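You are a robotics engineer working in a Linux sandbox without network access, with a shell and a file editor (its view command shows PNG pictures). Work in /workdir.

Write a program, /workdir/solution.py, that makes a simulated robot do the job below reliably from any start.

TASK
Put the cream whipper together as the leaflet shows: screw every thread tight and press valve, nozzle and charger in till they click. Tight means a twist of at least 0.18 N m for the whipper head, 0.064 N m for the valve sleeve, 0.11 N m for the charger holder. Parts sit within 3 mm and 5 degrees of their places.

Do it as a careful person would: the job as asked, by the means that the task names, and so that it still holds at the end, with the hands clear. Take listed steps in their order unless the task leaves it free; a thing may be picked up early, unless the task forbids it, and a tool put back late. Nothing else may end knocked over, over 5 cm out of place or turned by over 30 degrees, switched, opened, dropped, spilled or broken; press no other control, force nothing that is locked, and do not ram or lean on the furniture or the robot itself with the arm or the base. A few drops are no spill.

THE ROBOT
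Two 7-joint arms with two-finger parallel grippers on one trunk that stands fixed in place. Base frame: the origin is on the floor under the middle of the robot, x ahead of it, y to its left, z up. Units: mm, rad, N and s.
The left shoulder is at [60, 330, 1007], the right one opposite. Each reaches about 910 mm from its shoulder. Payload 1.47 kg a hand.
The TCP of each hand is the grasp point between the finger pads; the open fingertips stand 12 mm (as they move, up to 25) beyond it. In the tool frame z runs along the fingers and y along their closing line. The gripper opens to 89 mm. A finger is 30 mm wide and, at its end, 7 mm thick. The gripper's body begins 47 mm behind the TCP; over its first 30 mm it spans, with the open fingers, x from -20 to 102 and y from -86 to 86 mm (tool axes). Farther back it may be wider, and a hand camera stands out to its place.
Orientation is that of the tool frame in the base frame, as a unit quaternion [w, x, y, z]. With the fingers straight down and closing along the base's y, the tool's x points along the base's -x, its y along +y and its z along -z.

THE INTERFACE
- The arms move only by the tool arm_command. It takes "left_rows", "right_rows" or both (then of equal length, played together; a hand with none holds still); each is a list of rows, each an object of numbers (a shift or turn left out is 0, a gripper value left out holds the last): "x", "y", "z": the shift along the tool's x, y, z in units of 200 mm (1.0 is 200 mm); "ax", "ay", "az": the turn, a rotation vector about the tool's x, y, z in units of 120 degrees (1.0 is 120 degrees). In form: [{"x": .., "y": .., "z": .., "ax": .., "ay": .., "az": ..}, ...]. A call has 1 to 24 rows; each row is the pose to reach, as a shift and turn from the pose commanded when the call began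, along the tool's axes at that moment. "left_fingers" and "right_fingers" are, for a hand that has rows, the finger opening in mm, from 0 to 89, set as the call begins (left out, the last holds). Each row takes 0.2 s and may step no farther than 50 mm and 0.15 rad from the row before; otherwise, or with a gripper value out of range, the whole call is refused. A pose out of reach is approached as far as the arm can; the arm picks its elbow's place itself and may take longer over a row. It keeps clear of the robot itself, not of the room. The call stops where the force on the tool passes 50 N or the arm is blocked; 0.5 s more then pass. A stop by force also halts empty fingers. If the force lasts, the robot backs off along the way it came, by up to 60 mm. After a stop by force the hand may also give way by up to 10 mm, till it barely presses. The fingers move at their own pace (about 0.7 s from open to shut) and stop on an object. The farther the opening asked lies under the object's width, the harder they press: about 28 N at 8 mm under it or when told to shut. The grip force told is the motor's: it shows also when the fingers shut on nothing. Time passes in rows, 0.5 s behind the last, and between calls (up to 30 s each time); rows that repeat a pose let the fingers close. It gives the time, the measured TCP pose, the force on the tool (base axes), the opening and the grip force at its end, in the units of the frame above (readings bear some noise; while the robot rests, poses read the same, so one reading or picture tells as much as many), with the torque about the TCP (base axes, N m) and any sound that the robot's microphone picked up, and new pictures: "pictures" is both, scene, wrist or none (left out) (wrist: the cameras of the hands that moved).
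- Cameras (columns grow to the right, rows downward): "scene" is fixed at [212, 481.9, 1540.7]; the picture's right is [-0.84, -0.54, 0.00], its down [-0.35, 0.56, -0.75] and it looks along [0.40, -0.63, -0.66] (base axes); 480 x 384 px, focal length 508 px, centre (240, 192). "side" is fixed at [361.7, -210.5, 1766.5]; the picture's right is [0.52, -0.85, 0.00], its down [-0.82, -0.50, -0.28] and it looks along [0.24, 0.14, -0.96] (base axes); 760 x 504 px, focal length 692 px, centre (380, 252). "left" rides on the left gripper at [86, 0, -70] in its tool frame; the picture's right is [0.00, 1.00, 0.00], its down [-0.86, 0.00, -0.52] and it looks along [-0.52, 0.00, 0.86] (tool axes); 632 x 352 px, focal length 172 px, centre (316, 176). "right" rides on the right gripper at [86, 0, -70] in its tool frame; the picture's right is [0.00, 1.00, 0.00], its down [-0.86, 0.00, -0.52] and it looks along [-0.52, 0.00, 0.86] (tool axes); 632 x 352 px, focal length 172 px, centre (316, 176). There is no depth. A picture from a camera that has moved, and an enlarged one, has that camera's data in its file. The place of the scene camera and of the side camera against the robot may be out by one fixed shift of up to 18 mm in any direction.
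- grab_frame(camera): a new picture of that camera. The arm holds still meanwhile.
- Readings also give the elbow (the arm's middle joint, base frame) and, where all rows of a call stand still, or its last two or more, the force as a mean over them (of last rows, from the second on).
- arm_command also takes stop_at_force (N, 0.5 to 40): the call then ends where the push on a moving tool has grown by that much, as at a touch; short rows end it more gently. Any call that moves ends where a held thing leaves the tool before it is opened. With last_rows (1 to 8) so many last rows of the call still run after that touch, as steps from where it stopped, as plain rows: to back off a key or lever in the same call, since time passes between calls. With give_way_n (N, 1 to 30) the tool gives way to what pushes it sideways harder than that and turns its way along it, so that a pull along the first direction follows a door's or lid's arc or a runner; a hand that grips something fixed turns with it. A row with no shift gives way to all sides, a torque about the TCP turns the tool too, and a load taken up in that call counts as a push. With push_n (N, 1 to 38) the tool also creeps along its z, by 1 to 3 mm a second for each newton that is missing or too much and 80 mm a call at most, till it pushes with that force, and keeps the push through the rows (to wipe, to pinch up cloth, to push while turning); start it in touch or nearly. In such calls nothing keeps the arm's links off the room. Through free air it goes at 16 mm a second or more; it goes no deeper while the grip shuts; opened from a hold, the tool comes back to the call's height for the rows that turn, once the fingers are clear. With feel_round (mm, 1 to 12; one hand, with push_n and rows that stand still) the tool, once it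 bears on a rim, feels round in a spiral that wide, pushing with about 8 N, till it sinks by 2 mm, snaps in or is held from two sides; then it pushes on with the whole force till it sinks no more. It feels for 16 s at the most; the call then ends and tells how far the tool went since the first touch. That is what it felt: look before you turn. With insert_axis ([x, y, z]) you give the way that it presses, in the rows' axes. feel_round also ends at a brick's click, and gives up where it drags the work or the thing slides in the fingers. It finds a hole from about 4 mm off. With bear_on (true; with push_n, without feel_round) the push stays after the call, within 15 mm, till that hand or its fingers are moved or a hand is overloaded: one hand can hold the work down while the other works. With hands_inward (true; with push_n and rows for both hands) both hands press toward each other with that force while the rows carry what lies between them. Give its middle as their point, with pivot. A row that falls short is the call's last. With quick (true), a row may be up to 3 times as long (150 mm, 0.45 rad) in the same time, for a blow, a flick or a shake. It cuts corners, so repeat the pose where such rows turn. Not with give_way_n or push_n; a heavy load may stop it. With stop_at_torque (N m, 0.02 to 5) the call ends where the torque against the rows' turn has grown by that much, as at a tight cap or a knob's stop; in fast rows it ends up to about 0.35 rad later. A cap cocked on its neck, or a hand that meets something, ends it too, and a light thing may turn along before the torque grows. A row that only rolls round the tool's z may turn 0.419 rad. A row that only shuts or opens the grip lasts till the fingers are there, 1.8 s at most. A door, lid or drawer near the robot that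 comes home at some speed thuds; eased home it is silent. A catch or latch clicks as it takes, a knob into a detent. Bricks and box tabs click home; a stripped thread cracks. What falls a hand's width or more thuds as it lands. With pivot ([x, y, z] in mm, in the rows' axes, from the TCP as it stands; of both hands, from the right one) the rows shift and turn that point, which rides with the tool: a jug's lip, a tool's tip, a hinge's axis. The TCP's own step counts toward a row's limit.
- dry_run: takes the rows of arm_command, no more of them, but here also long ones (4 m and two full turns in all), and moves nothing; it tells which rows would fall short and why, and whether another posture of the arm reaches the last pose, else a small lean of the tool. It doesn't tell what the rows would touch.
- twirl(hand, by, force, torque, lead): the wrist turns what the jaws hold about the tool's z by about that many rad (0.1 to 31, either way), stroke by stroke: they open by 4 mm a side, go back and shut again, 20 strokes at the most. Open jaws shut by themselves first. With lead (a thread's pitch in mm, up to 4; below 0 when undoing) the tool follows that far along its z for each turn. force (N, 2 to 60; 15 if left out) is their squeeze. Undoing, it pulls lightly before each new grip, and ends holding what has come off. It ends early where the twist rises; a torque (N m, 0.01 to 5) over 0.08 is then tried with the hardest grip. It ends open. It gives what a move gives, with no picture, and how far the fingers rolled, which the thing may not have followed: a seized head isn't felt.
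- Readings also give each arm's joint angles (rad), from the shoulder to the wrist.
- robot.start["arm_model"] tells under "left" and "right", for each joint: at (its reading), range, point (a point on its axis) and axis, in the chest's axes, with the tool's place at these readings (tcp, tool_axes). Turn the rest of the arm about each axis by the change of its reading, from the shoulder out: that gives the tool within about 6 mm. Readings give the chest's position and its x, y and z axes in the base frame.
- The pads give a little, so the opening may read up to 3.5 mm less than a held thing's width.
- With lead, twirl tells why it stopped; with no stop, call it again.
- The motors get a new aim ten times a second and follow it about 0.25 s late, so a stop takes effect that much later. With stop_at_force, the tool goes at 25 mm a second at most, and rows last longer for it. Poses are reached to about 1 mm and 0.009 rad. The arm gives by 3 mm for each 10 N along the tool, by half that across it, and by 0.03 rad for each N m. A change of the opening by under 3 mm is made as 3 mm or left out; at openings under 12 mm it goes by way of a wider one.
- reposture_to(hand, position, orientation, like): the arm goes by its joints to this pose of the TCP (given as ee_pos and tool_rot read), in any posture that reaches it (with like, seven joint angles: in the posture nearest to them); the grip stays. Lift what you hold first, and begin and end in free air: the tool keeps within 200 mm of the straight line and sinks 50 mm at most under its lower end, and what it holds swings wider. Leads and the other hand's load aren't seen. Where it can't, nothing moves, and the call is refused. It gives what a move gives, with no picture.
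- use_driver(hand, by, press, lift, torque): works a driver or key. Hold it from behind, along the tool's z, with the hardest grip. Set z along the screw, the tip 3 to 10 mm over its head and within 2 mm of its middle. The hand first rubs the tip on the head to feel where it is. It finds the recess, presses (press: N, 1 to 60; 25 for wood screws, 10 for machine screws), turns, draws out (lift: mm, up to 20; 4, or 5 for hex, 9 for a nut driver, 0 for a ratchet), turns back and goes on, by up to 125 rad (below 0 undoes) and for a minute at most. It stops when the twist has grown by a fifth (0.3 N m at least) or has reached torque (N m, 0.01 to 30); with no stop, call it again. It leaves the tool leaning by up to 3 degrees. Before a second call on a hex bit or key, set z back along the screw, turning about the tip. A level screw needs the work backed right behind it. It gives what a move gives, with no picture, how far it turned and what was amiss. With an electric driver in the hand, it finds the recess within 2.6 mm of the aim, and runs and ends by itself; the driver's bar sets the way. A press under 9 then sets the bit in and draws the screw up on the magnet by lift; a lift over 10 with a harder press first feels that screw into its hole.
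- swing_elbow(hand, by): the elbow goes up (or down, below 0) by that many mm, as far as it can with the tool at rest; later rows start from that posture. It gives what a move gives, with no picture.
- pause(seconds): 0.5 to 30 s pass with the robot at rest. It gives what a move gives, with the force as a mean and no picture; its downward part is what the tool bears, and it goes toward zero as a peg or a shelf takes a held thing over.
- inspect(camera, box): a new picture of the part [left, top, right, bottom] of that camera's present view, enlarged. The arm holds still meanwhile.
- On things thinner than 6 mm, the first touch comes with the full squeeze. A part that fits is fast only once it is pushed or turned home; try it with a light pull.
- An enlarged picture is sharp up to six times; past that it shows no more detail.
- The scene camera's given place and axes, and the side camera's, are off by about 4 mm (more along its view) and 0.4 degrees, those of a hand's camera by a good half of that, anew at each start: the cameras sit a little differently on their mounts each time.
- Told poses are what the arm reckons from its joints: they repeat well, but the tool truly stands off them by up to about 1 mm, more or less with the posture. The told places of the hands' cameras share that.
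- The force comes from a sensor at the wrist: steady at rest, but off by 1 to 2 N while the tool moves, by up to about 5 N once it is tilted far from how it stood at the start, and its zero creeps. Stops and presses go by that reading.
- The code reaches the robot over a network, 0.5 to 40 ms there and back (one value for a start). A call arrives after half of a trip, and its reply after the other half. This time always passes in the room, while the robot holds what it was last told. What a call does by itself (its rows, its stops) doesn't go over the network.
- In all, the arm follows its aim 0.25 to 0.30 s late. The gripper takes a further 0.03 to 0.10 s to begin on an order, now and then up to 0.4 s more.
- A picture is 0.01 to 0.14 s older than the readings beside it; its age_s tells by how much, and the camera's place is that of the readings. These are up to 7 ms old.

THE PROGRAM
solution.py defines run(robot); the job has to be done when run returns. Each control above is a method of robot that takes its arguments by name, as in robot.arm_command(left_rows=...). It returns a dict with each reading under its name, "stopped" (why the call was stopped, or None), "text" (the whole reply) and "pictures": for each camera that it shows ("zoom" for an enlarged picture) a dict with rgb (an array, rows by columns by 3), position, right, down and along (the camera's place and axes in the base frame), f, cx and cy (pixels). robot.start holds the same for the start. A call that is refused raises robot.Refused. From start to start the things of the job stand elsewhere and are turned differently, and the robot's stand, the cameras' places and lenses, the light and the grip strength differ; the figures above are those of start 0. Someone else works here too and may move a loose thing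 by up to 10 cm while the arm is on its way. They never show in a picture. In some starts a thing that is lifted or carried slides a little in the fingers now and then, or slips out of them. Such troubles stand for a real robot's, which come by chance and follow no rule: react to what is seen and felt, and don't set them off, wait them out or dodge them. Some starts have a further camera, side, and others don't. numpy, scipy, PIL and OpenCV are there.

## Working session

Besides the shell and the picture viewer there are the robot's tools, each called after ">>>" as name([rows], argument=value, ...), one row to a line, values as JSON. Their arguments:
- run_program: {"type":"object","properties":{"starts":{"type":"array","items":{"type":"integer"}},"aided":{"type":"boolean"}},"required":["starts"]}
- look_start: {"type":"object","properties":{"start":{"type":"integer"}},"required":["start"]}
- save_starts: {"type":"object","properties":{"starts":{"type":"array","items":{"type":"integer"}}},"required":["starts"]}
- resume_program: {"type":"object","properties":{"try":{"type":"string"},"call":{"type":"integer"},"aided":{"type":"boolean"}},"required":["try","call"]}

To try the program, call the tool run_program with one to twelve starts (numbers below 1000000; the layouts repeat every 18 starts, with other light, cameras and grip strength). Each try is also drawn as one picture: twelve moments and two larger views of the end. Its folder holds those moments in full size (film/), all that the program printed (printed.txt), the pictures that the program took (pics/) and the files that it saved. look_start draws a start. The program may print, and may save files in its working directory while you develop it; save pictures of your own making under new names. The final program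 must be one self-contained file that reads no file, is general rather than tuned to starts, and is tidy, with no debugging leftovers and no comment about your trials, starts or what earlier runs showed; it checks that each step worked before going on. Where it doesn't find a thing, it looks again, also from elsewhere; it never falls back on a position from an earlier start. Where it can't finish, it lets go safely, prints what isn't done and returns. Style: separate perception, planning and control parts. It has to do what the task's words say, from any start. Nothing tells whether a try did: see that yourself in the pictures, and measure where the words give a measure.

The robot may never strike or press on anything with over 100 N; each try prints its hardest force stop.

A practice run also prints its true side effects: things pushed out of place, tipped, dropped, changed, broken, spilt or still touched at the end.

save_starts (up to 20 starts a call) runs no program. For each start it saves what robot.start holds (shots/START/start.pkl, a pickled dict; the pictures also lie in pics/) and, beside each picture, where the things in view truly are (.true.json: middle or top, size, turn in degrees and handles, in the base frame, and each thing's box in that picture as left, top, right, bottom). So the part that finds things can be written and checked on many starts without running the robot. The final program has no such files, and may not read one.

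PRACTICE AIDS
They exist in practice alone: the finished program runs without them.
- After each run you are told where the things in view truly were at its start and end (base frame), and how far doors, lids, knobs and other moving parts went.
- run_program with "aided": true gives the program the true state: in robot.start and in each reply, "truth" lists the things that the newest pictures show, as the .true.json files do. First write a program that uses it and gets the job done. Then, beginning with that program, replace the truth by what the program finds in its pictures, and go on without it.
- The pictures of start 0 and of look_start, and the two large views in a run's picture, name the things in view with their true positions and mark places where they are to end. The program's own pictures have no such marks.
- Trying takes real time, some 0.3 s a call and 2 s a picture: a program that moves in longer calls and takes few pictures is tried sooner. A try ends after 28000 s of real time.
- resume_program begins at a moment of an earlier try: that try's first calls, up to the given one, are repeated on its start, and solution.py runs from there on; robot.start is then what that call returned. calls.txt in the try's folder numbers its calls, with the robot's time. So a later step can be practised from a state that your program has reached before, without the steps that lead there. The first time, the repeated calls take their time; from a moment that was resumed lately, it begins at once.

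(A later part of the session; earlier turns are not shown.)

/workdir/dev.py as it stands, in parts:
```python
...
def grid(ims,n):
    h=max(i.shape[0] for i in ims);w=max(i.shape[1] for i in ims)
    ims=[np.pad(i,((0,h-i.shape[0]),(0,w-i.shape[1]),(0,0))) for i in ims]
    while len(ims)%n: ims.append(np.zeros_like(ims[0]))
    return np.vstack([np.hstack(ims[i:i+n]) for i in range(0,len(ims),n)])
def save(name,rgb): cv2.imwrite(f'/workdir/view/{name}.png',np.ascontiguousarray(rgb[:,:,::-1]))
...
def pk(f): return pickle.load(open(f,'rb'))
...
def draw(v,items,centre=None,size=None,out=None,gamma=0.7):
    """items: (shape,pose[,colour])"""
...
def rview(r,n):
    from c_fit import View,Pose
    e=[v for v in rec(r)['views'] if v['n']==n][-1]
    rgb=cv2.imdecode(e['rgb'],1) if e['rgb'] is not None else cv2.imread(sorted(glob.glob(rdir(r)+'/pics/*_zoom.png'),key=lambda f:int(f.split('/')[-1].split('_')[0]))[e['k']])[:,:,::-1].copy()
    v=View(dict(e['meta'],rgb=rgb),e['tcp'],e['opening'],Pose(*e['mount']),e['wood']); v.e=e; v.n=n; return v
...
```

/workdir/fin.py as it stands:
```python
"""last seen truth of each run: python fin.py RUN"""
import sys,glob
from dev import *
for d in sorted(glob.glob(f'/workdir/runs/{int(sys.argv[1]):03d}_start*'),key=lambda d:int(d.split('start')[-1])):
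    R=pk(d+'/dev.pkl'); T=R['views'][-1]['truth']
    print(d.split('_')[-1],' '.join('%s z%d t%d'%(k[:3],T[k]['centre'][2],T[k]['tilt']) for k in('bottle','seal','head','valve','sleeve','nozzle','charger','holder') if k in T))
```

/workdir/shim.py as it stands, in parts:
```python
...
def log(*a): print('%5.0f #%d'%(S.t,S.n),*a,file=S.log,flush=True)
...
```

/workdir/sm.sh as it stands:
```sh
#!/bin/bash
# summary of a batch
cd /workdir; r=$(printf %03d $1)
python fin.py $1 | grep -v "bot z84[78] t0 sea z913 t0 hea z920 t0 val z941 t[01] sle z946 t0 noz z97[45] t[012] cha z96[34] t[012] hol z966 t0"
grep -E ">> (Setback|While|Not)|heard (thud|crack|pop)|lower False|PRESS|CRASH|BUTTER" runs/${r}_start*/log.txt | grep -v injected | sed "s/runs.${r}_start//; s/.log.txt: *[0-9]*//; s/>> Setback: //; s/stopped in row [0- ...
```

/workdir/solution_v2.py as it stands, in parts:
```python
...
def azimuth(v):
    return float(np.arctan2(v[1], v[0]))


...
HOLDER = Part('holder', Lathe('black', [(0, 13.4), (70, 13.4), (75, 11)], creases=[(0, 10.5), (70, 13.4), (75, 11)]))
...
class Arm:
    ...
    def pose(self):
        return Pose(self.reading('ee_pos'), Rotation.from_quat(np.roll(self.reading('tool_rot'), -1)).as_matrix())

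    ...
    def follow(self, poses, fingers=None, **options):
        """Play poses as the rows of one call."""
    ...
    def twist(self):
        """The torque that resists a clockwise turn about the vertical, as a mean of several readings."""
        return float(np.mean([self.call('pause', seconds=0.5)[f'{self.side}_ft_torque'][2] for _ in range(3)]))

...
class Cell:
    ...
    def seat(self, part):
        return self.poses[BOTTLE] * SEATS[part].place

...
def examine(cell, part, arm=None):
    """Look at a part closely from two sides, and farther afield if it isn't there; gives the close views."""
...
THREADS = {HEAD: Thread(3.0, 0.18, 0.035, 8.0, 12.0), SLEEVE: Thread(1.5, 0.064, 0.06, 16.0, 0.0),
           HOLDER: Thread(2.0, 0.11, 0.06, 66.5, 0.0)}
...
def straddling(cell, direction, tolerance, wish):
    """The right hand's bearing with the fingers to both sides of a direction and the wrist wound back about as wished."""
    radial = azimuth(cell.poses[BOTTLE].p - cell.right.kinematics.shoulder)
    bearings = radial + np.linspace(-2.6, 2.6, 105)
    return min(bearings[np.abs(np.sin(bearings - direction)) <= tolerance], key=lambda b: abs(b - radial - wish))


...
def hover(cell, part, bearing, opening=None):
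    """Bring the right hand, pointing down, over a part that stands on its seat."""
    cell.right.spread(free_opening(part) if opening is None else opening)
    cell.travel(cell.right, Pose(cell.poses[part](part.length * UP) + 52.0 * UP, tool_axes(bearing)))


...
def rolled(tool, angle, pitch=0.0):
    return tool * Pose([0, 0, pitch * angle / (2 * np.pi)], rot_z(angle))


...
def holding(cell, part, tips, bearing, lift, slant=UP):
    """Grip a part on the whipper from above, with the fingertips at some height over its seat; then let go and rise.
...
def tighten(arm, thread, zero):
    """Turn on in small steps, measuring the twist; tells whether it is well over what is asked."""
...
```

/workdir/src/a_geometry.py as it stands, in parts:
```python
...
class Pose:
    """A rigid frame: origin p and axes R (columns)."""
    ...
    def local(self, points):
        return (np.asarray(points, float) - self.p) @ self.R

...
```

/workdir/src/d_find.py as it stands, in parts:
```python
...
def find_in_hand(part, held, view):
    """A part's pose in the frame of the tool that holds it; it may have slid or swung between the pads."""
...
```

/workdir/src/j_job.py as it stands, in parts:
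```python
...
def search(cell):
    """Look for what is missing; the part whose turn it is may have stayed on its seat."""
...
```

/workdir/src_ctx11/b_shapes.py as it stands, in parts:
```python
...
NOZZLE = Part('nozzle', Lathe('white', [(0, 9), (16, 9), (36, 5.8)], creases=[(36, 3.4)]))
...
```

```bash
cd /workdir && cat > yw.py <<'E'
"""relative yaw of threads after tightening vs. at the end"""
import sys,glob,re
from dev import *
W=lambda a:(a+180)%360-180
for run in sys.argv[1:]:
  for d in sorted(glob.glob(f'/workdir/runs/{int(run):03d}_start*'),key=lambda d:int(d.split('start')[-1])):
    R=pk(d+'/dev.pkl'); L=open(d+'/log.txt').read(); out=[]
    for part,base in (('head','bottle'),('sleeve','head'),('holder','head')):
        m=re.search(r'#(\d+) >> The %s is fitted'%part,L)
        if not m: continue
        n=int(m.group(1)); rel=[]
        for v in R['views']:
            T=v['truth']
            if v['n']>=n-3 and part in T and base in T and T[part]['n']==T[base]['n'] and T[part]['n']>=n-3: rel.append(T[part]['yaw']-T[base]['yaw'])
        st=re.findall(r'stroke (\w+) ([-\d ]+)',L[:m.start()])[-1]
        out.append('%s peak %s drift %s'%(part[:3],max(map(int,st[1].split())),'%.0f'%W(rel[-1]-rel[0]) if rel else '?'))
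    print(d.split('_')[-1],' | '.join(out))
print(R['views'][-1]['truth']['holder'])
E
python yw.py 55 56
```

```text
start86 hea peak 323 drift 0 | sle peak 160 drift 0 | hol peak 197 drift 0
start87 hea peak 323 drift 0 | sle peak 137 drift 0 | hol peak 197 drift 0
start88 hea peak 373 drift 1 | sle peak 243 drift -1 | hol peak 333 drift 0
start89 hea peak 377 drift 0 | sle peak 140 drift 0 | hol peak 233 drift 0
start90 hea peak 297 drift -1 | sle peak 150 drift 1 | hol peak 263 drift 0
start91 hea peak 340 drift 0
start92 hea peak 417 drift 0 | sle peak 190 drift 0 | hol peak 277 drift 0
start93 hea peak 313 drift -1 | sle peak 143 drift -1 | hol peak 250 drift 0
start94 hea peak 403 drift 0 | sle peak 183 drift 0 | hol peak 200 drift 0
start95 hea peak 323 drift 0 | sle peak 137 drift 0 | hol peak 233 drift 1
start96 hea peak 347 drift -2 | sle peak 183 drift 0 | hol peak 353 drift 0
start97 hea peak 373 drift 0 | sle peak 140 drift 1 | hol peak 250 drift 0
start98 hea peak 413 drift 0 | sle peak 150 drift 0 | hol peak 207 drift 0
start99 hea peak 327 drift -1 | sle peak 140 drift 0 | hol peak 227 drift 0
start100 hea peak 307 drift -1 | sle peak 130 drift 1 | hol peak 217 drift 0
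start101 hea peak 327 drift 0 | sle peak 160 drift 0 | hol peak 230 drift 0
start102 hea peak 350 drift -1 | sle peak 167 drift 0 | hol peak 313 drift 0
start103 hea peak 367 drift 0 | sle peak 157 drift 0 | hol peak 280 drift 0
start104 hea peak 430 drift 0
start105 hea peak 327 drift -2 | sle peak 153 drift 0 | hol peak 247 drift 0
start106 hea peak 303 drift 0 | sle peak 187 drift 0 | hol peak 220 drift 0
start107 hea peak 327 drift -1 | sle peak 147 drift 1 | hol peak 233 drift 0
start108 hea peak 307 drift -1 | sle peak 207 drift 1 | hol peak 260 drift 0
start109 
{'name': 'charger holder', 'centre': [617.0, -458.0, 794.0], 'size': [27.0, 27.0, 75.0], 'yaw': -88.0, 'tilt': 90, 'foot_top_z': [775.0, 812.0], 'n': 474}
```

```bash
cd /workdir && cat >> shim.py <<'E'
def breakaway():
    """dev: after each thread is tightened and let go, undo it in small steps and log the twist; then tighten again"""
    f=J.screw
    def w(c,part):
        f(c,part); a=c.right; th=THREADS[part]; pose=c.poses[part]
        examine(c,part,a); pose=c.poses[part]
        b=straddling(c,azimuth(c.seat(part).R[:,0])-0.3,0.05,0.) if part is HOLDER else straddling(c,azimuth(pose.R[:,1]),0.3,0.)
        hover(c,part,b); zero=a.twist()
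        with holding(c,part,52. if part is HOLDER else th.tips+0.75*th.pitch,b,50.):
            tw=[]
            for k in range(10): a.follow([rolled(a.aim,-th.step)]); tw.append(a.twist()-zero)
            log('UNDO',part.name,' '.join('%.0f'%(1000*x) for x in tw))
            a.follow([rolled(a.aim,th.step*k) for k in range(1,5)]); ok=tighten(a,th,zero)
    J.screw=w
E
cat > solution.py <<'E'
import sys; sys.path.insert(0,'/workdir')
import shim
shim.breakaway()
def run(robot): shim.run(robot)
E
```

```text
(no output)
```

>>> run_program(starts=[110,111,112], aided=true)

```text
start 110: the program ran to its end; ended at 1257 s after 872 calls; force stops 0; side effects: none; picture: runs/058_start110/film.png
truly, at the start (base frame, mm): whipper bottle middle [611.0, -212.0, 847.0], turned -86.0 degrees; red seal middle [491.0, -156.0, 785.0], turned 5.0 degrees; whipper head middle [612.0, -6.0, 810.0], turned 124.0 degrees; blue valve middle [466.0, 182.0, 787.0], turned 81.0 degrees; valve sleeve middle [671.0, -85.0, 791.0], turned 152.0 degrees; star nozzle middle [465.0, 89.0, 798.0], turned -19.0 degrees; cream charger middle [553.0, 183.0, 789.0], turned -9.0 degrees; charger holder middle [660.0, 106.0, 793.0], turned -13.0 degrees; whipper parts board middle [545.0, 25.0, 794.0], turned -90.0 degrees
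truly, at the end (base frame, mm): whipper bottle middle [527.0, -366.0, 847.0], turned -84.0 degrees; red seal middle [528.0, -366.0, 913.0], turned 25.0 degrees; whipper head middle [536.0, -367.0, 920.0], turned -93.0 degrees; blue valve middle [528.0, -350.0, 941.0], turned 105.0 degrees; valve sleeve middle [528.0, -350.0, 946.0], turned -84.0 degrees; star nozzle middle [528.0, -350.0, 974.0], turned -68.0 degrees; cream charger middle [527.0, -381.0, 964.0], turned 153.0 degrees; charger holder middle [527.0, -381.0, 966.0], turned -18.0 degrees; freezer door middle [618.0, 608.0, 1265.0], turned to 0.0 degrees (shut 0.0, open 112.0)
truly, parts that move: freezer door turns from 0 (shut) to 112 (open) degrees: 0 at the start, 0 to 0 on the way, 0 at the end; kitchen scale tare button slides from 0 (shut) to 2 (open) mm: -0 at the start, -0 to -0 on the way, -0 at the end; blender speed dial turns from 0 (shut) to 135 (open) degrees: 0 at the start, 0 to 0 on the way, 0 at the end; pulse button slides from 0 (shut) to 3 (open) mm: -0 at the start, -0 to -0 on the way, -0 at the end

start 111: the program ran to its end; ended at 1219 s after 828 calls; force stops 0; side effects: none; picture: runs/058_start111/film.png
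truly, at the start (base frame, mm): whipper bottle middle [711.0, -235.0, 847.0], turned -111.0 degrees; red seal middle [662.0, -58.0, 795.0], turned 132.0 degrees; whipper head middle [664.0, -138.0, 800.0], turned 89.0 degrees; blue valve middle [511.0, 136.0, 787.0], turned 127.0 degrees; valve sleeve middle [618.0, 160.0, 791.0], turned -20.0 degrees; star nozzle middle [531.0, 66.0, 788.0], turned -8.0 degrees; cream charger middle [671.0, 179.0, 789.0], turned -131.0 degrees; charger holder middle [556.0, -113.0, 794.0], turned -127.0 degrees; whipper parts board middle [645.0, 27.0, 794.0], turned -89.0 degrees
truly, at the end (base frame, mm): whipper bottle middle [627.0, -291.0, 847.0], turned -115.0 degrees; red seal middle [628.0, -291.0, 913.0], turned 141.0 degrees; whipper head middle [636.0, -293.0, 920.0], turned -99.0 degrees; blue valve middle [630.0, -275.0, 941.0], turned -88.0 degrees; valve sleeve middle [630.0, -275.0, 946.0], turned -176.0 degrees; star nozzle middle [629.0, -275.0, 974.0], turned 56.0 degrees; cream charger middle [625.0, -305.0, 963.0], turned -87.0 degrees; charger holder middle [625.0, -305.0, 966.0], turned -136.0 degrees
truly, parts that move: kitchen scale tare button slides from 0 (shut) to 2 (open) mm: -0 at the start, -0 to -0 on the way, -0 at the end; blender speed dial turns from 0 (shut) to 135 (open) degrees: 0 at the start, 0 to 0 on the way, 0 at the end

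start 112: the program ran to its end; ended at 1104 s after 767 calls; force stops 0; side effects: none; picture: runs/058_start112/film.png
truly, at the start (base frame, mm): whipper bottle middle [620.0, -285.0, 847.0], turned -76.0 degrees; red seal middle [636.0, -163.0, 785.0], turned 90.0 degrees; whipper head middle [479.0, -123.0, 807.0], turned -8.0 degrees; blue valve middle [704.0, -163.0, 787.0], turned 74.0 degrees; valve sleeve middle [580.0, 22.0, 801.0], turned -10.0 degrees; star nozzle middle [510.0, 118.0, 788.0], turned 118.0 degrees; cream charger middle [541.0, -10.0, 799.0], turned 0.0 degrees; charger holder middle [487.0, -225.0, 794.0], turned -142.0 degrees; whipper parts board middle [572.0, -16.0, 794.0], turned -91.0 degrees
truly, at the end (base frame, mm): whipper bottle middle [532.0, -366.0, 847.0], turned -78.0 degrees; red seal middle [533.0, -366.0, 913.0], turned 114.0 degrees; whipper head middle [541.0, -363.0, 920.0], turned -71.0 degrees; blue valve middle [527.0, -351.0, 941.0], turned -61.0 degrees; valve sleeve middle [527.0, -351.0, 946.0], turned -73.0 degrees; star nozzle middle [527.0, -351.0, 974.0], turned 29.0 degrees; cream charger middle [537.0, -380.0, 964.0], turned -94.0 degrees; charger holder middle [537.0, -380.0, 966.0], turned -59.0 degrees; freezer door middle [668.0, 558.0, 1265.0], turned to 0.0 degrees (shut 0.0, open 112.0)
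truly, parts that move: freezer door turns from 0 (shut) to 112 (open) degrees: 0 at the start, 0 to 0 on the way, 0 at the end; kitchen scale tare button slides from 0 (shut) to 2 (open) mm: -0 at the start, -0 to -0 on the way, -0 at the end; blender speed dial turns from 0 (shut) to 135 (open) degrees: 0 at the start, 0 to 0 on the way, 0 at the end
```

```bash
cd /workdir && cp solution_v2.py solution.py; grep -E "UNDO|stroke True|stroke False|SCREW" runs/058_start*/log.txt | sed 's/runs.058_//; s/.log.txt//' | cut -c1-150
```

```text
start110:  361 #234 SCREW head
start110:  442 #287   stroke True 280 463
start110:  498 #341 UNDO head -293 -263 -140 -83 -57 -203 -230 -163 20 -40
start110:  634 #428 SCREW sleeve
start110:  711 #477   stroke True 90 103 110 137
start110:  770 #533 UNDO sleeve -90 -87 -90 -67 -53 -37 13 -17 3 7
start110: 1056 #704 SCREW holder
start110: 1143 #762   stroke True 100 147 163 157 293
start110: 1202 #818 UNDO holder -150 -130 -127 -93 -90 -50 -27 -30 0 7
start111:  382 #234 SCREW head
start111:  469 #291   stroke True 183 290 317
start111:  527 #347 UNDO head -277 -147 -57 -80 -3 17 17 -27 -10 -27
start111:  681 #444 SCREW sleeve
start111:  756 #488   stroke True 73 87 197
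start111:  814 #542 UNDO sleeve -83 -70 -63 -57 -50 -43 -27 -13 0 -7
start111: 1016 #664 SCREW holder
start111: 1106 #725   stroke True 120 147 153 167 167 213
start111: 1164 #780 UNDO holder -127 -123 -117 -93 -87 -67 -10 -3 -7 7
start112:  288 #185 SCREW head
start112:  376 #242   stroke True 207 287 397
start112:  435 #296 UNDO head -110 -20 -387 -270 -57 -57 -20 -17 0 -10
start112:  553 #370 SCREW sleeve
start112:  628 #418   stroke True 107 107 127 230
start112:  686 #472 UNDO sleeve -73 -73 -60 -60 -50 -47 -20 -10 7 0
start112:  900 #603 SCREW holder
start112:  992 #665   stroke True 130 143 157 163 173 200
start112: 1053 #721 UNDO holder -137 -110 -110 -87 -70 -53 -43 -30 -7 -7
```

```bash
cd /workdir; cp shim_solution.py solution.py; cat solution.py
```

```text
import sys; sys.path[:0]=['/workdir']
import shim
def run(robot): shim.run(robot)
```

>>> run_program(starts=[113,114,115,116,117,118,119,120,121,122,123,124], aided=true)

```text
start 113: the program ran to its end; ended at 1015 s after 611 calls; force stops 0; side effects: none; picture: runs/059_start113/film.png
truly, at the start (base frame, mm): whipper bottle middle [597.0, -176.0, 847.0], turned -92.0 degrees; red seal middle [518.0, -201.0, 785.0], turned -20.0 degrees; whipper head middle [630.0, 11.0, 810.0], turned -134.0 degrees; blue valve middle [631.0, 234.0, 787.0], turned 110.0 degrees; valve sleeve middle [523.0, -108.0, 791.0], turned -73.0 degrees; star nozzle middle [444.0, 79.0, 788.0], turned -178.0 degrees; cream charger middle [674.0, -72.0, 789.0], turned 147.0 degrees; charger holder middle [570.0, 236.0, 794.0], turned 71.0 degrees; whipper parts board middle [545.0, 75.0, 794.0], turned -90.0 degrees
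truly, at the end (base frame, mm): whipper bottle middle [533.0, -367.0, 847.0], turned -100.0 degrees; red seal middle [533.0, -367.0, 913.0], turned -44.0 degrees; whipper head middle [540.0, -371.0, 920.0], turned -117.0 degrees; blue valve middle [540.0, -353.0, 941.0], turned -105.0 degrees; valve sleeve middle [540.0, -353.0, 946.0], turned -118.0 degrees; star nozzle middle [540.0, -353.0, 974.0], turned -140.0 degrees; cream charger middle [526.0, -380.0, 963.0], turned -128.0 degrees; charger holder middle [526.0, -380.0, 966.0], turned 113.0 degrees
truly, parts that move: kitchen scale tare button slides from 0 (shut) to 2 (open) mm: -0 at the start, -0 to -0 on the way, -0 at the end; blender speed dial turns from 0 (shut) to 135 (open) degrees: 0 at the start, 0 to 0 on the way, 0 at the end; pulse button slides from 0 (shut) to 3 (open) mm: -0 at the start, -0 to -0 on the way, -0 at the end

start 114: the program ran to its end; ended at 1274 s after 730 calls; force stops 0; side effects: none; picture: runs/059_start114/film.png
truly, at the start (base frame, mm): whipper bottle middle [670.0, -125.0, 847.0], turned -111.0 degrees; red seal middle [560.0, -31.0, 785.0], turned 66.0 degrees; whipper head middle [528.0, 120.0, 804.0], turned 134.0 degrees; blue valve middle [750.0, 128.0, 787.0], turned -7.0 degrees; valve sleeve middle [688.0, -23.0, 791.0], turned -22.0 degrees; star nozzle middle [576.0, 259.0, 788.0], turned 96.0 degrees; cream charger middle [700.0, 267.0, 789.0], turned 145.0 degrees; charger holder middle [646.0, 157.0, 803.0], turned -113.0 degrees
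truly, at the end (base frame, mm): whipper bottle middle [627.0, -291.0, 847.0], turned -114.0 degrees; red seal middle [627.0, -290.0, 913.0], turned 51.0 degrees; whipper head middle [635.0, -288.0, 920.0], turned -75.0 degrees; blue valve middle [623.0, -275.0, 941.0], turned -142.0 degrees; valve sleeve middle [623.0, -275.0, 946.0], turned -72.0 degrees; star nozzle middle [623.0, -275.0, 974.0], turned -55.0 degrees; cream charger middle [631.0, -305.0, 963.0], turned 37.0 degrees; charger holder middle [631.0, -305.0, 966.0], turned -71.0 degrees
truly, parts that move: kitchen scale tare button slides from 0 (shut) to 2 (open) mm: -0 at the start, -0 to -0 on the way, -0 at the end; blender speed dial turns from 0 (shut) to 135 (open) degrees: 0 at the start, 0 to 0 on the way, 0 at the end

start 115: the program ran to its end; ended at 1270 s after 760 calls; force stops 0; side effects: none; picture: runs/059_start115/film.png
truly, at the start (base frame, mm): whipper bottle middle [625.0, -49.0, 847.0], turned -75.0 degrees; red seal middle [621.0, 66.0, 793.0], turned -4.0 degrees; whipper head middle [509.0, -66.0, 800.0], turned 162.0 degrees; blue valve middle [738.0, 184.0, 787.0], turned -56.0 degrees; valve sleeve middle [461.0, 224.0, 791.0], turned 8.0 degrees; star nozzle middle [491.0, 189.0, 788.0], turned -150.0 degrees; cream charger middle [546.0, 267.0, 799.0], turned -105.0 degrees; charger holder middle [702.0, 275.0, 793.0], turned -15.0 degrees; whipper parts board middle [595.0, 175.0, 794.0], turned -90.0 degrees
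truly, at the end (base frame, mm): whipper bottle middle [577.0, -335.0, 847.0], turned -75.0 degrees; red seal middle [577.0, -335.0, 913.0], turned -65.0 degrees; whipper head middle [586.0, -337.0, 920.0], turned -97.0 degrees; blue valve middle [579.0, -320.0, 941.0], turned 46.0 degrees; valve sleeve middle [579.0, -320.0, 946.0], turned 77.0 degrees; star nozzle middle [579.0, -320.0, 974.0], turned -73.0 degrees; cream charger middle [575.0, -350.0, 964.0], turned 29.0 degrees; charger holder middle [575.0, -350.0, 966.0], turned 160.0 degrees
truly, parts that move: kitchen scale tare button slides from 0 (shut) to 2 (open) mm: -0 at the start, -0 to -0 on the way, -0 at the end; blender speed dial turns from 0 (shut) to 135 (open) degrees: 0 at the start, 0 to 0 on the way, 0 at the end; pulse button slides from 0 (shut) to 3 (open) mm: -0 at the start, -0 to -0 on the way, -0 at the end

start 116: the program ran to its end; ended at 1072 s after 618 calls; force stops 0; side effects: none; picture: runs/059_start116/film.png
truly, at the start (base frame, mm): whipper bottle middle [657.0, -213.0, 847.0], turned -80.0 degrees; red seal middle [575.0, 6.0, 791.0], turned 95.0 degrees; whipper head middle [742.0, -81.0, 806.0], turned 175.0 degrees; blue valve middle [661.0, 90.0, 797.0], turned 51.0 degrees; valve sleeve middle [742.0, -169.0, 791.0], turned -178.0 degrees; star nozzle middle [553.0, 181.0, 788.0], turned 74.0 degrees; cream charger middle [581.0, -121.0, 789.0], turned -98.0 degrees; charger holder middle [677.0, 172.0, 794.0], turned 178.0 degrees
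truly, at the end (base frame, mm): whipper bottle middle [626.0, -292.0, 847.0], turned -81.0 degrees; red seal middle [627.0, -292.0, 913.0], turned 18.0 degrees; whipper head middle [635.0, -293.0, 920.0], turned -96.0 degrees; blue valve middle [628.0, -276.0, 941.0], turned -68.0 degrees; valve sleeve middle [628.0, -276.0, 946.0], turned -96.0 degrees; star nozzle middle [628.0, -276.0, 974.0], turned -71.0 degrees; cream charger middle [624.0, -306.0, 964.0], turned -72.0 degrees; charger holder middle [624.0, -306.0, 966.0], turned -115.0 degrees
truly, parts that move: kitchen scale tare button slides from 0 (shut) to 2 (open) mm: -0 at the start, -0 to -0 on the way, -0 at the end; blender speed dial turns from 0 (shut) to 135 (open) degrees: 0 at the start, 0 to 0 on the way, 0 at the end

start 117: the program ran to its end; ended at 1060 s after 607 calls; force stops 0; side effects: none; picture: runs/059_start117/film.png
truly, at the start (base frame, mm): whipper bottle middle [665.0, -282.0, 847.0], turned -79.0 degrees; red seal middle [561.0, 106.0, 785.0], turned 144.0 degrees; whipper head middle [562.0, -231.0, 800.0], turned 82.0 degrees; blue valve middle [707.0, 126.0, 787.0], turned 140.0 degrees; valve sleeve middle [585.0, -4.0, 801.0], turned -42.0 degrees; star nozzle middle [641.0, 133.0, 788.0], turned 148.0 degrees; cream charger middle [734.0, -263.0, 789.0], turned 151.0 degrees; charger holder middle [577.0, -70.0, 803.0], turned 92.0 degrees; whipper parts board middle [625.0, -54.0, 794.0], turned -94.0 degrees
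truly, at the end (base frame, mm): whipper bottle middle [583.0, -320.0, 847.0], turned -79.0 degrees; red seal middle [584.0, -321.0, 913.0], turned 70.0 degrees; whipper head middle [592.0, -319.0, 920.0], turned -86.0 degrees; blue valve middle [582.0, -304.0, 941.0], turned -97.0 degrees; valve sleeve middle [582.0, -304.0, 946.0], turned -99.0 degrees; star nozzle middle [582.0, -304.0, 974.0], turned -62.0 degrees; cream charger middle [585.0, -335.0, 963.0], turned 3.0 degrees; charger holder middle [585.0, -335.0, 966.0], turned -73.0 degrees
truly, parts that move: kitchen scale tare button slides from 0 (shut) to 2 (open) mm: -0 at the start, -0 to -0 on the way, -0 at the end; blender speed dial turns from 0 (shut) to 135 (open) degrees: 0 at the start, 0 to 0 on the way, 0 at the end

start 118: the program ran to its end; ended at 1711 s after 1383 calls; force stops 0; side effects: whip nozzle on the floor; picture: runs/059_start118/film.png
truly, at the start (base frame, mm): whipper bottle middle [637.0, -69.0, 847.0], turned -90.0 degrees; red seal middle [640.0, -179.0, 785.0], turned -103.0 degrees; whipper head middle [622.0, 53.0, 800.0], turned 63.0 degrees; blue valve middle [514.0, 3.0, 787.0], turned 81.0 degrees; valve sleeve middle [459.0, 268.0, 791.0], turned -157.0 degrees; star nozzle middle [515.0, 76.0, 788.0], turned -116.0 degrees; cream charger middle [619.0, 322.0, 789.0], turned 84.0 degrees; charger holder middle [705.0, -53.0, 793.0], turned -167.0 degrees; whipper parts board middle [598.0, 192.0, 794.0], turned -96.0 degrees
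truly, at the end (base frame, mm): whipper bottle middle [581.0, -335.0, 847.0], turned -97.0 degrees; red seal middle [581.0, -334.0, 913.0], turned -78.0 degrees; whipper head middle [589.0, -339.0, 920.0], turned -117.0 degrees; blue valve middle [588.0, -320.0, 941.0], turned -159.0 degrees; valve sleeve middle [588.0, -320.0, 946.0], turned -103.0 degrees; star nozzle middle [5.0, -948.0, 8.0], turned -51.0 degrees; cream charger middle [609.0, -81.0, 789.0], turned -90.0 degrees; charger holder middle [705.0, -53.0, 793.0], turned -167.0 degrees
truly, parts that move: kitchen scale tare button slides from 0 (shut) to 2 (open) mm: -0 at the start, -0 to -0 on the way, -0 at the end; blender speed dial turns from 0 (shut) to 135 (open) degrees: 0 at the start, 0 to 0 on the way, 0 at the end; pulse button slides from 0 (shut) to 3 (open) mm: -0 at the start, -0 to -0 on the way, -0 at the end; dial turns from 0 (shut) to 355 (open) degrees: 0 at the start, 0 to 0 on the way, 0 at the end

start 119: the program ran to its end; ended at 1043 s after 616 calls; force stops 0; side effects: none; picture: runs/059_start119/film.png
truly, at the start (base frame, mm): whipper bottle middle [616.0, -86.0, 847.0], turned -90.0 degrees; red seal middle [484.0, 4.0, 785.0], turned -174.0 degrees; whipper head middle [663.0, 24.0, 800.0], turned 75.0 degrees; blue valve middle [587.0, 139.0, 797.0], turned 175.0 degrees; valve sleeve middle [604.0, 320.0, 791.0], turned -144.0 degrees; star nozzle middle [661.0, 335.0, 788.0], turned 136.0 degrees; cream charger middle [545.0, 201.0, 799.0], turned -93.0 degrees; charger holder middle [633.0, 92.0, 803.0], turned 33.0 degrees; whipper parts board middle [615.0, 173.0, 794.0], turned -89.0 degrees
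truly, at the end (base frame, mm): whipper bottle middle [577.0, -335.0, 847.0], turned -97.0 degrees; red seal middle [577.0, -334.0, 913.0], turned 172.0 degrees; whipper head middle [586.0, -337.0, 920.0], turned -102.0 degrees; blue valve middle [581.0, -320.0, 941.0], turned -89.0 degrees; valve sleeve middle [581.0, -320.0, 946.0], turned -155.0 degrees; star nozzle middle [580.0, -320.0, 974.0], turned -81.0 degrees; cream charger middle [574.0, -350.0, 964.0], turned -114.0 degrees; charger holder middle [574.0, -349.0, 966.0], turned -117.0 degrees
truly, parts that move: kitchen scale tare button slides from 0 (shut) to 2 (open) mm: -0 at the start, -0 to -0 on the way, -0 at the end; blender speed dial turns from 0 (shut) to 135 (open) degrees: 0 at the start, 0 to 0 on the way, 0 at the end; pulse button slides from 0 (shut) to 3 (open) mm: -0 at the start, -0 to -0 on the way, -0 at the end

start 120: the program ran to its end; ended at 1123 s after 667 calls; force stops 0; side effects: none; picture: runs/059_start120/film.png
truly, at the start (base frame, mm): whipper bottle middle [686.0, -60.0, 847.0], turned -110.0 degrees; red seal middle [570.0, 338.0, 785.0], turned 171.0 degrees; whipper head middle [552.0, 10.0, 800.0], turned 53.0 degrees; blue valve middle [650.0, 47.0, 787.0], turned 90.0 degrees; valve sleeve middle [518.0, 96.0, 791.0], turned 92.0 degrees; star nozzle middle [520.0, 231.0, 788.0], turned -133.0 degrees; cream charger middle [731.0, 291.0, 796.0], turned -35.0 degrees; charger holder middle [519.0, 191.0, 793.0], turned 43.0 degrees
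truly, at the end (base frame, mm): whipper bottle middle [628.0, -291.0, 847.0], turned -115.0 degrees; red seal middle [629.0, -291.0, 913.0], turned 79.0 degrees; whipper head middle [637.0, -293.0, 920.0], turned -100.0 degrees; blue valve middle [631.0, -275.0, 941.0], turned -126.0 degrees; valve sleeve middle [631.0, -275.0, 946.0], turned -117.0 degrees; star nozzle middle [631.0, -276.0, 974.0], turned 12.0 degrees; cream charger middle [626.0, -306.0, 963.0], turned -90.0 degrees; charger holder middle [626.0, -305.0, 966.0], turned -84.0 degrees
truly, parts that move: kitchen scale tare button slides from 0 (shut) to 2 (open) mm: -0 at the start, -0 to -0 on the way, -0 at the end; blender speed dial turns from 0 (shut) to 135 (open) degrees: 0 at the start, 0 to 0 on the way, 0 at the end

start 121: the program ran to its end; ended at 1061 s after 623 calls; force stops 0; side effects: none; picture: runs/059_start121/film.png
truly, at the start (base frame, mm): whipper bottle middle [691.0, -221.0, 847.0], turned -87.0 degrees; red seal middle [601.0, -124.0, 785.0], turned -90.0 degrees; whipper head middle [644.0, 199.0, 800.0], turned 82.0 degrees; blue valve middle [529.0, 111.0, 787.0], turned 166.0 degrees; valve sleeve middle [539.0, -105.0, 791.0], turned 170.0 degrees; star nozzle middle [707.0, 151.0, 788.0], turned 148.0 degrees; cream charger middle [760.0, -56.0, 789.0], turned -89.0 degrees; charger holder middle [601.0, -270.0, 793.0], turned 60.0 degrees; whipper parts board middle [645.0, 25.0, 794.0], turned -90.0 degrees
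truly, at the end (base frame, mm): whipper bottle middle [629.0, -291.0, 847.0], turned -92.0 degrees; red seal middle [629.0, -291.0, 913.0], turned -70.0 degrees; whipper head middle [637.0, -289.0, 920.0], turned -76.0 degrees; blue valve middle [625.0, -275.0, 941.0], turned -76.0 degrees; valve sleeve middle [625.0, -275.0, 946.0], turned -63.0 degrees; star nozzle middle [625.0, -276.0, 974.0], turned -65.0 degrees; cream charger middle [632.0, -305.0, 964.0], turned -78.0 degrees; charger holder middle [632.0, -305.0, 966.0], turned -100.0 degrees
truly, parts that move: kitchen scale tare button slides from 0 (shut) to 2 (open) mm: -0 at the start, -0 to -0 on the way, -0 at the end; blender speed dial turns from 0 (shut) to 135 (open) degrees: 0 at the start, 0 to 0 on the way, 0 at the end; pulse button slides from 0 (shut) to 3 (open) mm: -0 at the start, -0 to -0 on the way, -0 at the end

start 122: the program ran to its end; ended at 1088 s after 644 calls; force stops 0; side effects: none; picture: runs/059_start122/film.png
truly, at the start (base frame, mm): whipper bottle middle [661.0, -143.0, 847.0], turned -82.0 degrees; red seal middle [741.0, -31.0, 785.0], turned -120.0 degrees; whipper head middle [647.0, 96.0, 810.0], turned -36.0 degrees; blue valve middle [519.0, -7.0, 787.0], turned 120.0 degrees; valve sleeve middle [610.0, -76.0, 791.0], turned 98.0 degrees; star nozzle middle [726.0, 137.0, 799.0], turned 128.0 degrees; cream charger middle [606.0, 298.0, 789.0], turned 111.0 degrees; charger holder middle [524.0, 36.0, 793.0], turned 47.0 degrees
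truly, at the end (base frame, mm): whipper bottle middle [626.0, -290.0, 847.0], turned -85.0 degrees; red seal middle [627.0, -289.0, 913.0], turned -65.0 degrees; whipper head middle [635.0, -292.0, 920.0], turned -101.0 degrees; blue valve middle [630.0, -274.0, 941.0], turned -121.0 degrees; valve sleeve middle [630.0, -274.0, 946.0], turned -93.0 degrees; star nozzle middle [630.0, -274.0, 974.0], turned -125.0 degrees; cream charger middle [623.0, -305.0, 964.0], turned -113.0 degrees; charger holder middle [624.0, -304.0, 966.0], turned -115.0 degrees
truly, parts that move: kitchen scale tare button slides from 0 (shut) to 2 (open) mm: -0 at the start, -0 to -0 on the way, -0 at the end; blender speed dial turns from 0 (shut) to 135 (open) degrees: 0 at the start, 0 to 0 on the way, 0 at the end

start 123: the program ran to its end; ended at 1225 s after 772 calls; force stops 0; side effects: none; picture: runs/059_start123/film.png
truly, at the start (base frame, mm): whipper bottle middle [658.0, -165.0, 847.0], turned -74.0 degrees; red seal middle [557.0, -202.0, 785.0], turned 78.0 degrees; whipper head middle [514.0, -58.0, 800.0], turned 81.0 degrees; blue valve middle [676.0, -85.0, 787.0], turned 116.0 degrees; valve sleeve middle [721.0, -65.0, 791.0], turned 73.0 degrees; star nozzle middle [480.0, 21.0, 788.0], turned -178.0 degrees; cream charger middle [477.0, 102.0, 789.0], turned 48.0 degrees; charger holder middle [467.0, 197.0, 793.0], turned -86.0 degrees; whipper parts board middle [595.0, 75.0, 794.0], turned -90.0 degrees
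truly, at the end (base frame, mm): whipper bottle middle [575.0, -336.0, 847.0], turned -75.0 degrees; red seal middle [576.0, -337.0, 913.0], turned 53.0 degrees; whipper head middle [584.0, -337.0, 920.0], turned -96.0 degrees; blue valve middle [577.0, -321.0, 941.0], turned -38.0 degrees; valve sleeve middle [577.0, -321.0, 946.0], turned -48.0 degrees; star nozzle middle [577.0, -321.0, 974.0], turned -119.0 degrees; cream charger middle [574.0, -351.0, 964.0], turned -107.0 degrees; charger holder middle [574.0, -351.0, 966.0], turned -63.0 degrees
truly, parts that move: kitchen scale tare button slides from 0 (shut) to 2 (open) mm: -0 at the start, -0 to -0 on the way, -0 at the end; blender speed dial turns from 0 (shut) to 135 (open) degrees: 0 at the start, 0 to 0 on the way, 0 at the end

start 124: the program ran to its end; ended at 1185 s after 664 calls; force stops 0; side effects: none; picture: runs/059_start124/film.png
truly, at the start (base frame, mm): whipper bottle middle [710.0, -231.0, 847.0], turned -81.0 degrees; red seal middle [552.0, 184.0, 785.0], turned -18.0 degrees; whipper head middle [597.0, -152.0, 800.0], turned -4.0 degrees; blue valve middle [582.0, 10.0, 797.0], turned 81.0 degrees; valve sleeve middle [652.0, -39.0, 801.0], turned -2.0 degrees; star nozzle middle [509.0, 20.0, 788.0], turned -177.0 degrees; cream charger middle [614.0, 168.0, 789.0], turned 79.0 degrees; charger holder middle [513.0, -26.0, 793.0], turned 155.0 degrees; whipper parts board middle [662.0, 12.0, 794.0], turned -90.0 degrees
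truly, at the end (base frame, mm): whipper bottle middle [629.0, -290.0, 847.0], turned -115.0 degrees; red seal middle [630.0, -290.0, 913.0], turned -72.0 degrees; whipper head middle [638.0, -291.0, 920.0], turned -93.0 degrees; blue valve middle [630.0, -274.0, 941.0], turned -84.0 degrees; valve sleeve middle [630.0, -274.0, 946.0], turned -106.0 degrees; star nozzle middle [630.0, -274.0, 974.0], turned 153.0 degrees; cream charger middle [628.0, -304.0, 964.0], turned -81.0 degrees; charger holder middle [629.0, -305.0, 966.0], turned -79.0 degrees
truly, parts that move: kitchen scale tare button slides from 0 (shut) to 2 (open) mm: -0 at the start, -0 to -0 on the way, -0 at the end; blender speed dial turns from 0 (shut) to 135 (open) degrees: 0 at the start, 0 to 0 on the way, 0 at the end
```

```bash
cd /workdir && cp solution_v2.py solution.py; ./sm.sh 59
```

```text
start118 bot z847 t0 sea z913 t0 hea z920 t0 val z941 t0 sle z946 t0 noz z8 t99 cha z789 t90 hol z793 t90

113: #115 the fingers met something on their way to the nozzle. #125 the fingers met something on their way to the nozzle.
114: #426 PRESS square #584 slip r.
115: #141 slip r. #298 slip r. #421 heard thud #422 slip r. #545 the fingers met something on their way to the nozzle.
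118: #350 slip r. #368 slip r. #500 heard thud #501 heard thud, thud, thud #511 the nozzle is not where it was. #601 the nozzle cannot be grasped. #616 the nozzle cannot be grasped. #643 the nozzle cannot be grasped. #727 not found: nozzle. #803 the nozzle cannot be grasped. #807 the nozzle cannot be grasped. #811 the nozzle cannot be grasped. #883 not found: nozzle. #970 the nozzle cannot be grasped. #974 the nozzle cannot be grasped. #993 the nozzle is not where it was. #1021 the nozzle is not where it was. #1094 not found: nozzle. #1178 the nozzle cannot be grasped. #1197 the nozzle has moved. #1208 the nozzle is not where it was. #1302 the nozzle is not where it was. #1380 not found: nozzle. #1383 >> Not fitted: nozzle, charger, holder.
119: #140 the nozzle has moved.
120: #112 the valve has moved.
122: #236 slip r. #277 the head cannot be fitted as it is held. #296 the head has slipped out of the fingers.
123: #148 slip r. #188 slip r. #207 slip r. #422 PRESS square #594 slip r. #612 heard thud, thud #613 slip r. #623 the holder is not where it was.
124: #72 slip r. #338 PRESS swivel 0.68 #471 the nozzle has moved.
```

```bash
cd /workdir && awk '{n=substr($2,2)+0} n>=476 && n<=660' runs/059_start118/log.txt | cut -c1-170; awk '$1>=488 && $1<=503' runs/059_start118/trace.txt | cut -c1-230
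```

```text
  779 #479   whipper s0.62 head at [ 587.6 -337.6  920. ] tilt0 az-115 ERR[-1.4  1.4 -0. ] t0 dyaw2
  779 #479   see sleeve at [ 586.7 -320.1  946.1] tilt1 az106 ERR[-1.3 -0.1  0.1] t0 s1.18 [477, 479]
  779 #479   whipper s0.63 head at [ 587.6 -337.7  920. ] tilt0 az-115 ERR[-1.4  1.3 -0. ] t0 dyaw2
  779 #479 >> The sleeve is fitted.
  779 #479 -
  787 #484   see nozzle at [548.3 -41.1 789. ] tilt90 az1 ERR[-1.7  0.9  1. ] t90 s1.04 [481, 484]
  787 #484 PICK right nozzle cost0.1 open31 lean0
  791 #488   confirm nozzle at [548.4 -40.9 789. ] tilt90 az1 ERR[-1.6  1.1  1. ] t90
  797 #492   holds w16.3 f22.7
  810 #495   whipper s0.21 head at [ 588.8 -336.8  920. ] tilt0 az-115 ERR[-0.2  2.2 -0. ] t0 dyaw2
  810 #496   inhand s0.30 nozzle at [ 548.  -400.1  998.3] tilt47 az-115 ERR[16.  35.9  5.3] t37 moved [ 0.9 -0.1  0.4] 47.1deg 496
  826 #499   lower True off [-2.7 -5.8 -9.2]
  827 #500   heard thud in ['grip', 'let_go', 'put_on']
  828 #501   heard thud, thud, thud in ['go', 'let_go', 'put_on']
  828 #501 -
  839 #507   whipper s0.66 head at [ 587.8 -337.8  920. ] tilt0 az-117 ERR[-1.2  1.2 -0. ] t0 dyaw0
  839 #507   see nozzle NONE [505, 507]
  844 #511   whipper s0.63 head at [ 587.1 -339.   920. ] tilt0 az-119 ERR[-1.9 -0.  -0. ] t0 dyaw-2
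  844 #511   see nozzle NONE [509, 511]
  844 #511 >> Setback: the nozzle is not where it was.
  844 #511 -
  853 #517   whipper s0.72 head at [ 587.4 -337.6  920. ] tilt0 az-118 ERR[-0.6  1.4 -0. ] t0 dyaw-1
  853 #517   see nozzle at [ 529.7 -275.1  791. ] tilt108 az92 ERR[524.7 672.9 783. ] t99 s0.75 [514, 517]
  853 #517 SURVEY
  907 #590   survey holder at [702.8 -51.8 793.4] tilt90 az-128 ERR[-2.2  1.2  0.4] t90
  907 #590   survey bottle at [ 579.4 -333.4  847.5] tilt0 az-118 ERR[-1.6  1.6  0.5] t0
  907 #590   survey charger at [608.1 -80.6 789. ] tilt90 az-0 ERR[-0.9  0.4 -0. ] t90
  907 #590   survey seal at [ 579.4 -333.4  913. ] tilt0 az-118 ERR[-1.6  0.6 -0. ] t0
  907 #590   survey head at [ 587.4 -337.6  920. ] tilt0 az-118 ERR[-1.6  1.4 -0. ] t0 dyaw-1
  907 #590   survey valve at [ 586.9 -319.2  941. ] tilt0 az-118 ERR[-1.1  0.8 -0. ] t0
  907 #590   survey sleeve at [ 586.9 -319.2  946. ] tilt0 az-118 ERR[-1.1  0.8 -0. ] t0
  907 #590   survey nozzle at [737.4 205.1 797.8] tilt97 az100 ERR[ 732.4 1153.1  789.8] t99
  907 #590   room 449.5 378.5 [839.2 270.4 780. ] [758.2 -64.9 780. ] [595.5 190.4 780. ]
  907 #590 -
  917 #594   see nozzle at [738.1 207.1 798.9] tilt104 az102 ERR[ 733.1 1155.1  790.9] t99 s0.55 [592, 594]
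  917 #594 -
  932 #601   see nozzle at [739.  208.7 788.6] tilt99 az-91 ERR[ 734.  1156.7  780.6] t99 s0.54 [599, 601]
  932 #601 -
  932 #601 >> Setback: the nozzle cannot be grasped.
  932 #601 -
  951 #608   see nozzle NONE [606, 608]
  957 #612   see nozzle at [741.8 213.8 788.6] tilt99 az92 ERR[ 736.8 1161.8  780.6] t99 s0.71 [610, 612]
  962 #616   see nozzle at [739.9 215.5 788.6] tilt99 az94 ERR[ 734.9 1163.5  780.6] t99 s0.84 [614, 616]
  962 #616 -
  962 #616 >> Setback: the nozzle cannot be grasped.
  962 #616 -
  972 #620   see nozzle NONE [618, 620]
  978 #624   see nozzle at [737.  209.8 796.8] tilt91 az100 ERR[ 732.  1157.8  788.8] t99 s0.56 [622, 624]
  983 #628   see nozzle at [738.3 210.3 798.7] tilt97 az100 ERR[ 733.3 1158.3  790.7] t99 s0.52 [626, 628]
  983 #628 -
  998 #635   see nozzle NONE [633, 635]
 1005 #639   see nozzle at [737.4 211.1 797.1] tilt92 az99 ERR[ 732.4 1159.1  789.1] t99 s0.71 [637, 639]
 1010 #643   see nozzle at [737.8 213.7 796.7] tilt90 az99 ERR[ 732.8 1161.7  788.7] t99 s0.59 [641, 643]
 1010 #643 -
 1010 #643 >> Setback: the nozzle cannot be grasped.
 1010 #643 -
 1026 #649   whipper s0.64 head at [ 587.3 -337.4  920. ] tilt0 az-118 ERR[-1.7  1.6 -0. ] t0 dyaw-1
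 1026 #649   see nozzle NONE [647, 649]
 1031 #653   whipper s0.62 head at [ 587.4 -336.9  920. ] tilt0 az-118 ERR[-1.6  2.1 -0. ] t0 dyaw-1
 1031 #653   see nozzle at [ 565.6 -337.5  947.7] tilt18 az-1 ERR[560.6 610.5 939.7] t99 s0.56 [651, 653]
 1039 #658   whipper s0.60 head at [ 587.5 -338.1  920. ] tilt0 az-118 ERR[-1.5  0.9 -0. ] t0 dyaw-1
 1039 #658   see nozzle NONE [655, 658]
489 791.6 r arm_c go<pick<fit_next p[548.5 -41.1 844.3] b1 l0 dq0.09 F[-0.1  0.4  0. ] Tz0.000 w30.9/0.1   
490 794.8 r arm_c touch<pick<fit_next p[548.6 -41.4 806.9] b1 l0 dq0.09 F[-0.2  0.3 -0.1] Tz0.010 w30.9/0.1   
491 796.0 r arm_c grip<pick<fit_next p[548.6 -41.5 806.9] b1 l0 dq0.09 F[-0.1  0.2  0.1] Tz0.000 w16.3/22.7   
492 797.2 r arm_c go<pick<fit_next p[548.1 -41.8 831.1] b1 l0 dq0.09 F[-0.1  0.3 -0.3] Tz-0.030 w16.3/22.7   
493 805.1 r arm_c take_route<travel<put_on p[ 710.3 -387.1  859.4] b41 l45 dq0.24 F[0.2 1.2 0.9] Tz-0.070 w16.0/19.6   
494 809.9 r arm_c take_route<travel<put_on p[ 540.3 -416.7  997.7] b65 l90 dq0.63 F[-0.2  1.1  0.3] Tz-0.140 w16.0/20.0   
497 813.6 r arm_c go<put_on<fit_next p[ 582.  -331.2 1002.3] b65 l43 dq0.73 F[0.2 1.3 0.6] Tz-0.070 w16.0/19.8   
498 816.6 r arm_c touch<lower<put_on p[ 581.9 -330.1  984.8] b65 l43 dq0.73 F[0.2 0.9 0.6] Tz-0.040 w16.0/19.7   
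499 825.8 r arm_c push<lower<put_on p[ 579.4 -336.   977.7] b65 l43 dq0.71 F[-0.3  0.1  1.4] Tz-0.040 w16.0/19.8  it sank and bears again, or is held from two sides  [[-2.8, -5.2, -5.6]]
500 826.8 r arm_c grip<let_go<put_on p[ 579.3 -336.   977.7] b65 l43 dq0.71 F[0.2 0.8 0.5] Tz-0.040 w29.9/0.0  thud 
501 828.2 r arm_c go<let_go<put_on p[ 566.4 -363.5 1010.5] b65 l43 dq0.67 F[0.1 0.9 0.5] Tz-0.050 w29.9/0.1  thud, thud, thud 
502 833.2 r arm_c take_route<travel<examine p[ 477.7 -359.9 1046.8] b-50 l17 dq1.28 F[-0.5  0.  -0.2] Tz0.020 w29.9/0.0   
503 834.6 r swing straighten<travel<examine p[ 478.1 -359.4 1047.6] b-50 l17 dq0.65 F[-0.5  0.5 -0.5] Tz-0.020 w29.9/0.1   
```

```bash
cd /workdir && cat > v.py <<'E'
from dev import *
from j_job import *
r='059_start118'
ims=[]
for n in (495,496):
    v=rview(r,n); print(n,v.e['truth']['nozzle'],v.e['load'][1],v.tool.local(v.e['truth']['nozzle']['centre']))
    held=Pose(v.e['load'][1],v.e['load'][2])
    it=[(NOZZLE,v.tool*held)]
    if n==496:
        s=find_in_hand(NOZZLE,held,v); it.append((NOZZLE,v.tool*s.pose,(255,0,0))); print(s.support,s.pose(NOZZLE.middle),held(NOZZLE.middle))
    ims+= [draw(v,[]),draw(v,it)]
save('a',grid(ims,2))
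E
python v.py
```

```text
495 {'name': 'star nozzle', 'centre': [532.0, -436.0, 994.0], 'size': [18.0, 18.0, 36.0], 'yaw': -88.0, 'tilt': 37, 'foot_top_z': [972.0, 1015.0], 'n': 495} [-18.27   0.    17.86] [ -3.73   0.72 -20.99]
496 {'name': 'star nozzle', 'centre': [532.0, -436.0, 993.0], 'size': [18.0, 18.0, 36.0], 'yaw': -88.0, 'tilt': 37, 'foot_top_z': [972.0, 1015.0], 'n': 496} [-18.27   0.    17.86] [ -4.73   0.71 -20.99]
0.30496396197885417 [ 0.59 -0.07 18.27] [-0.27 -0.   17.9 ]
```

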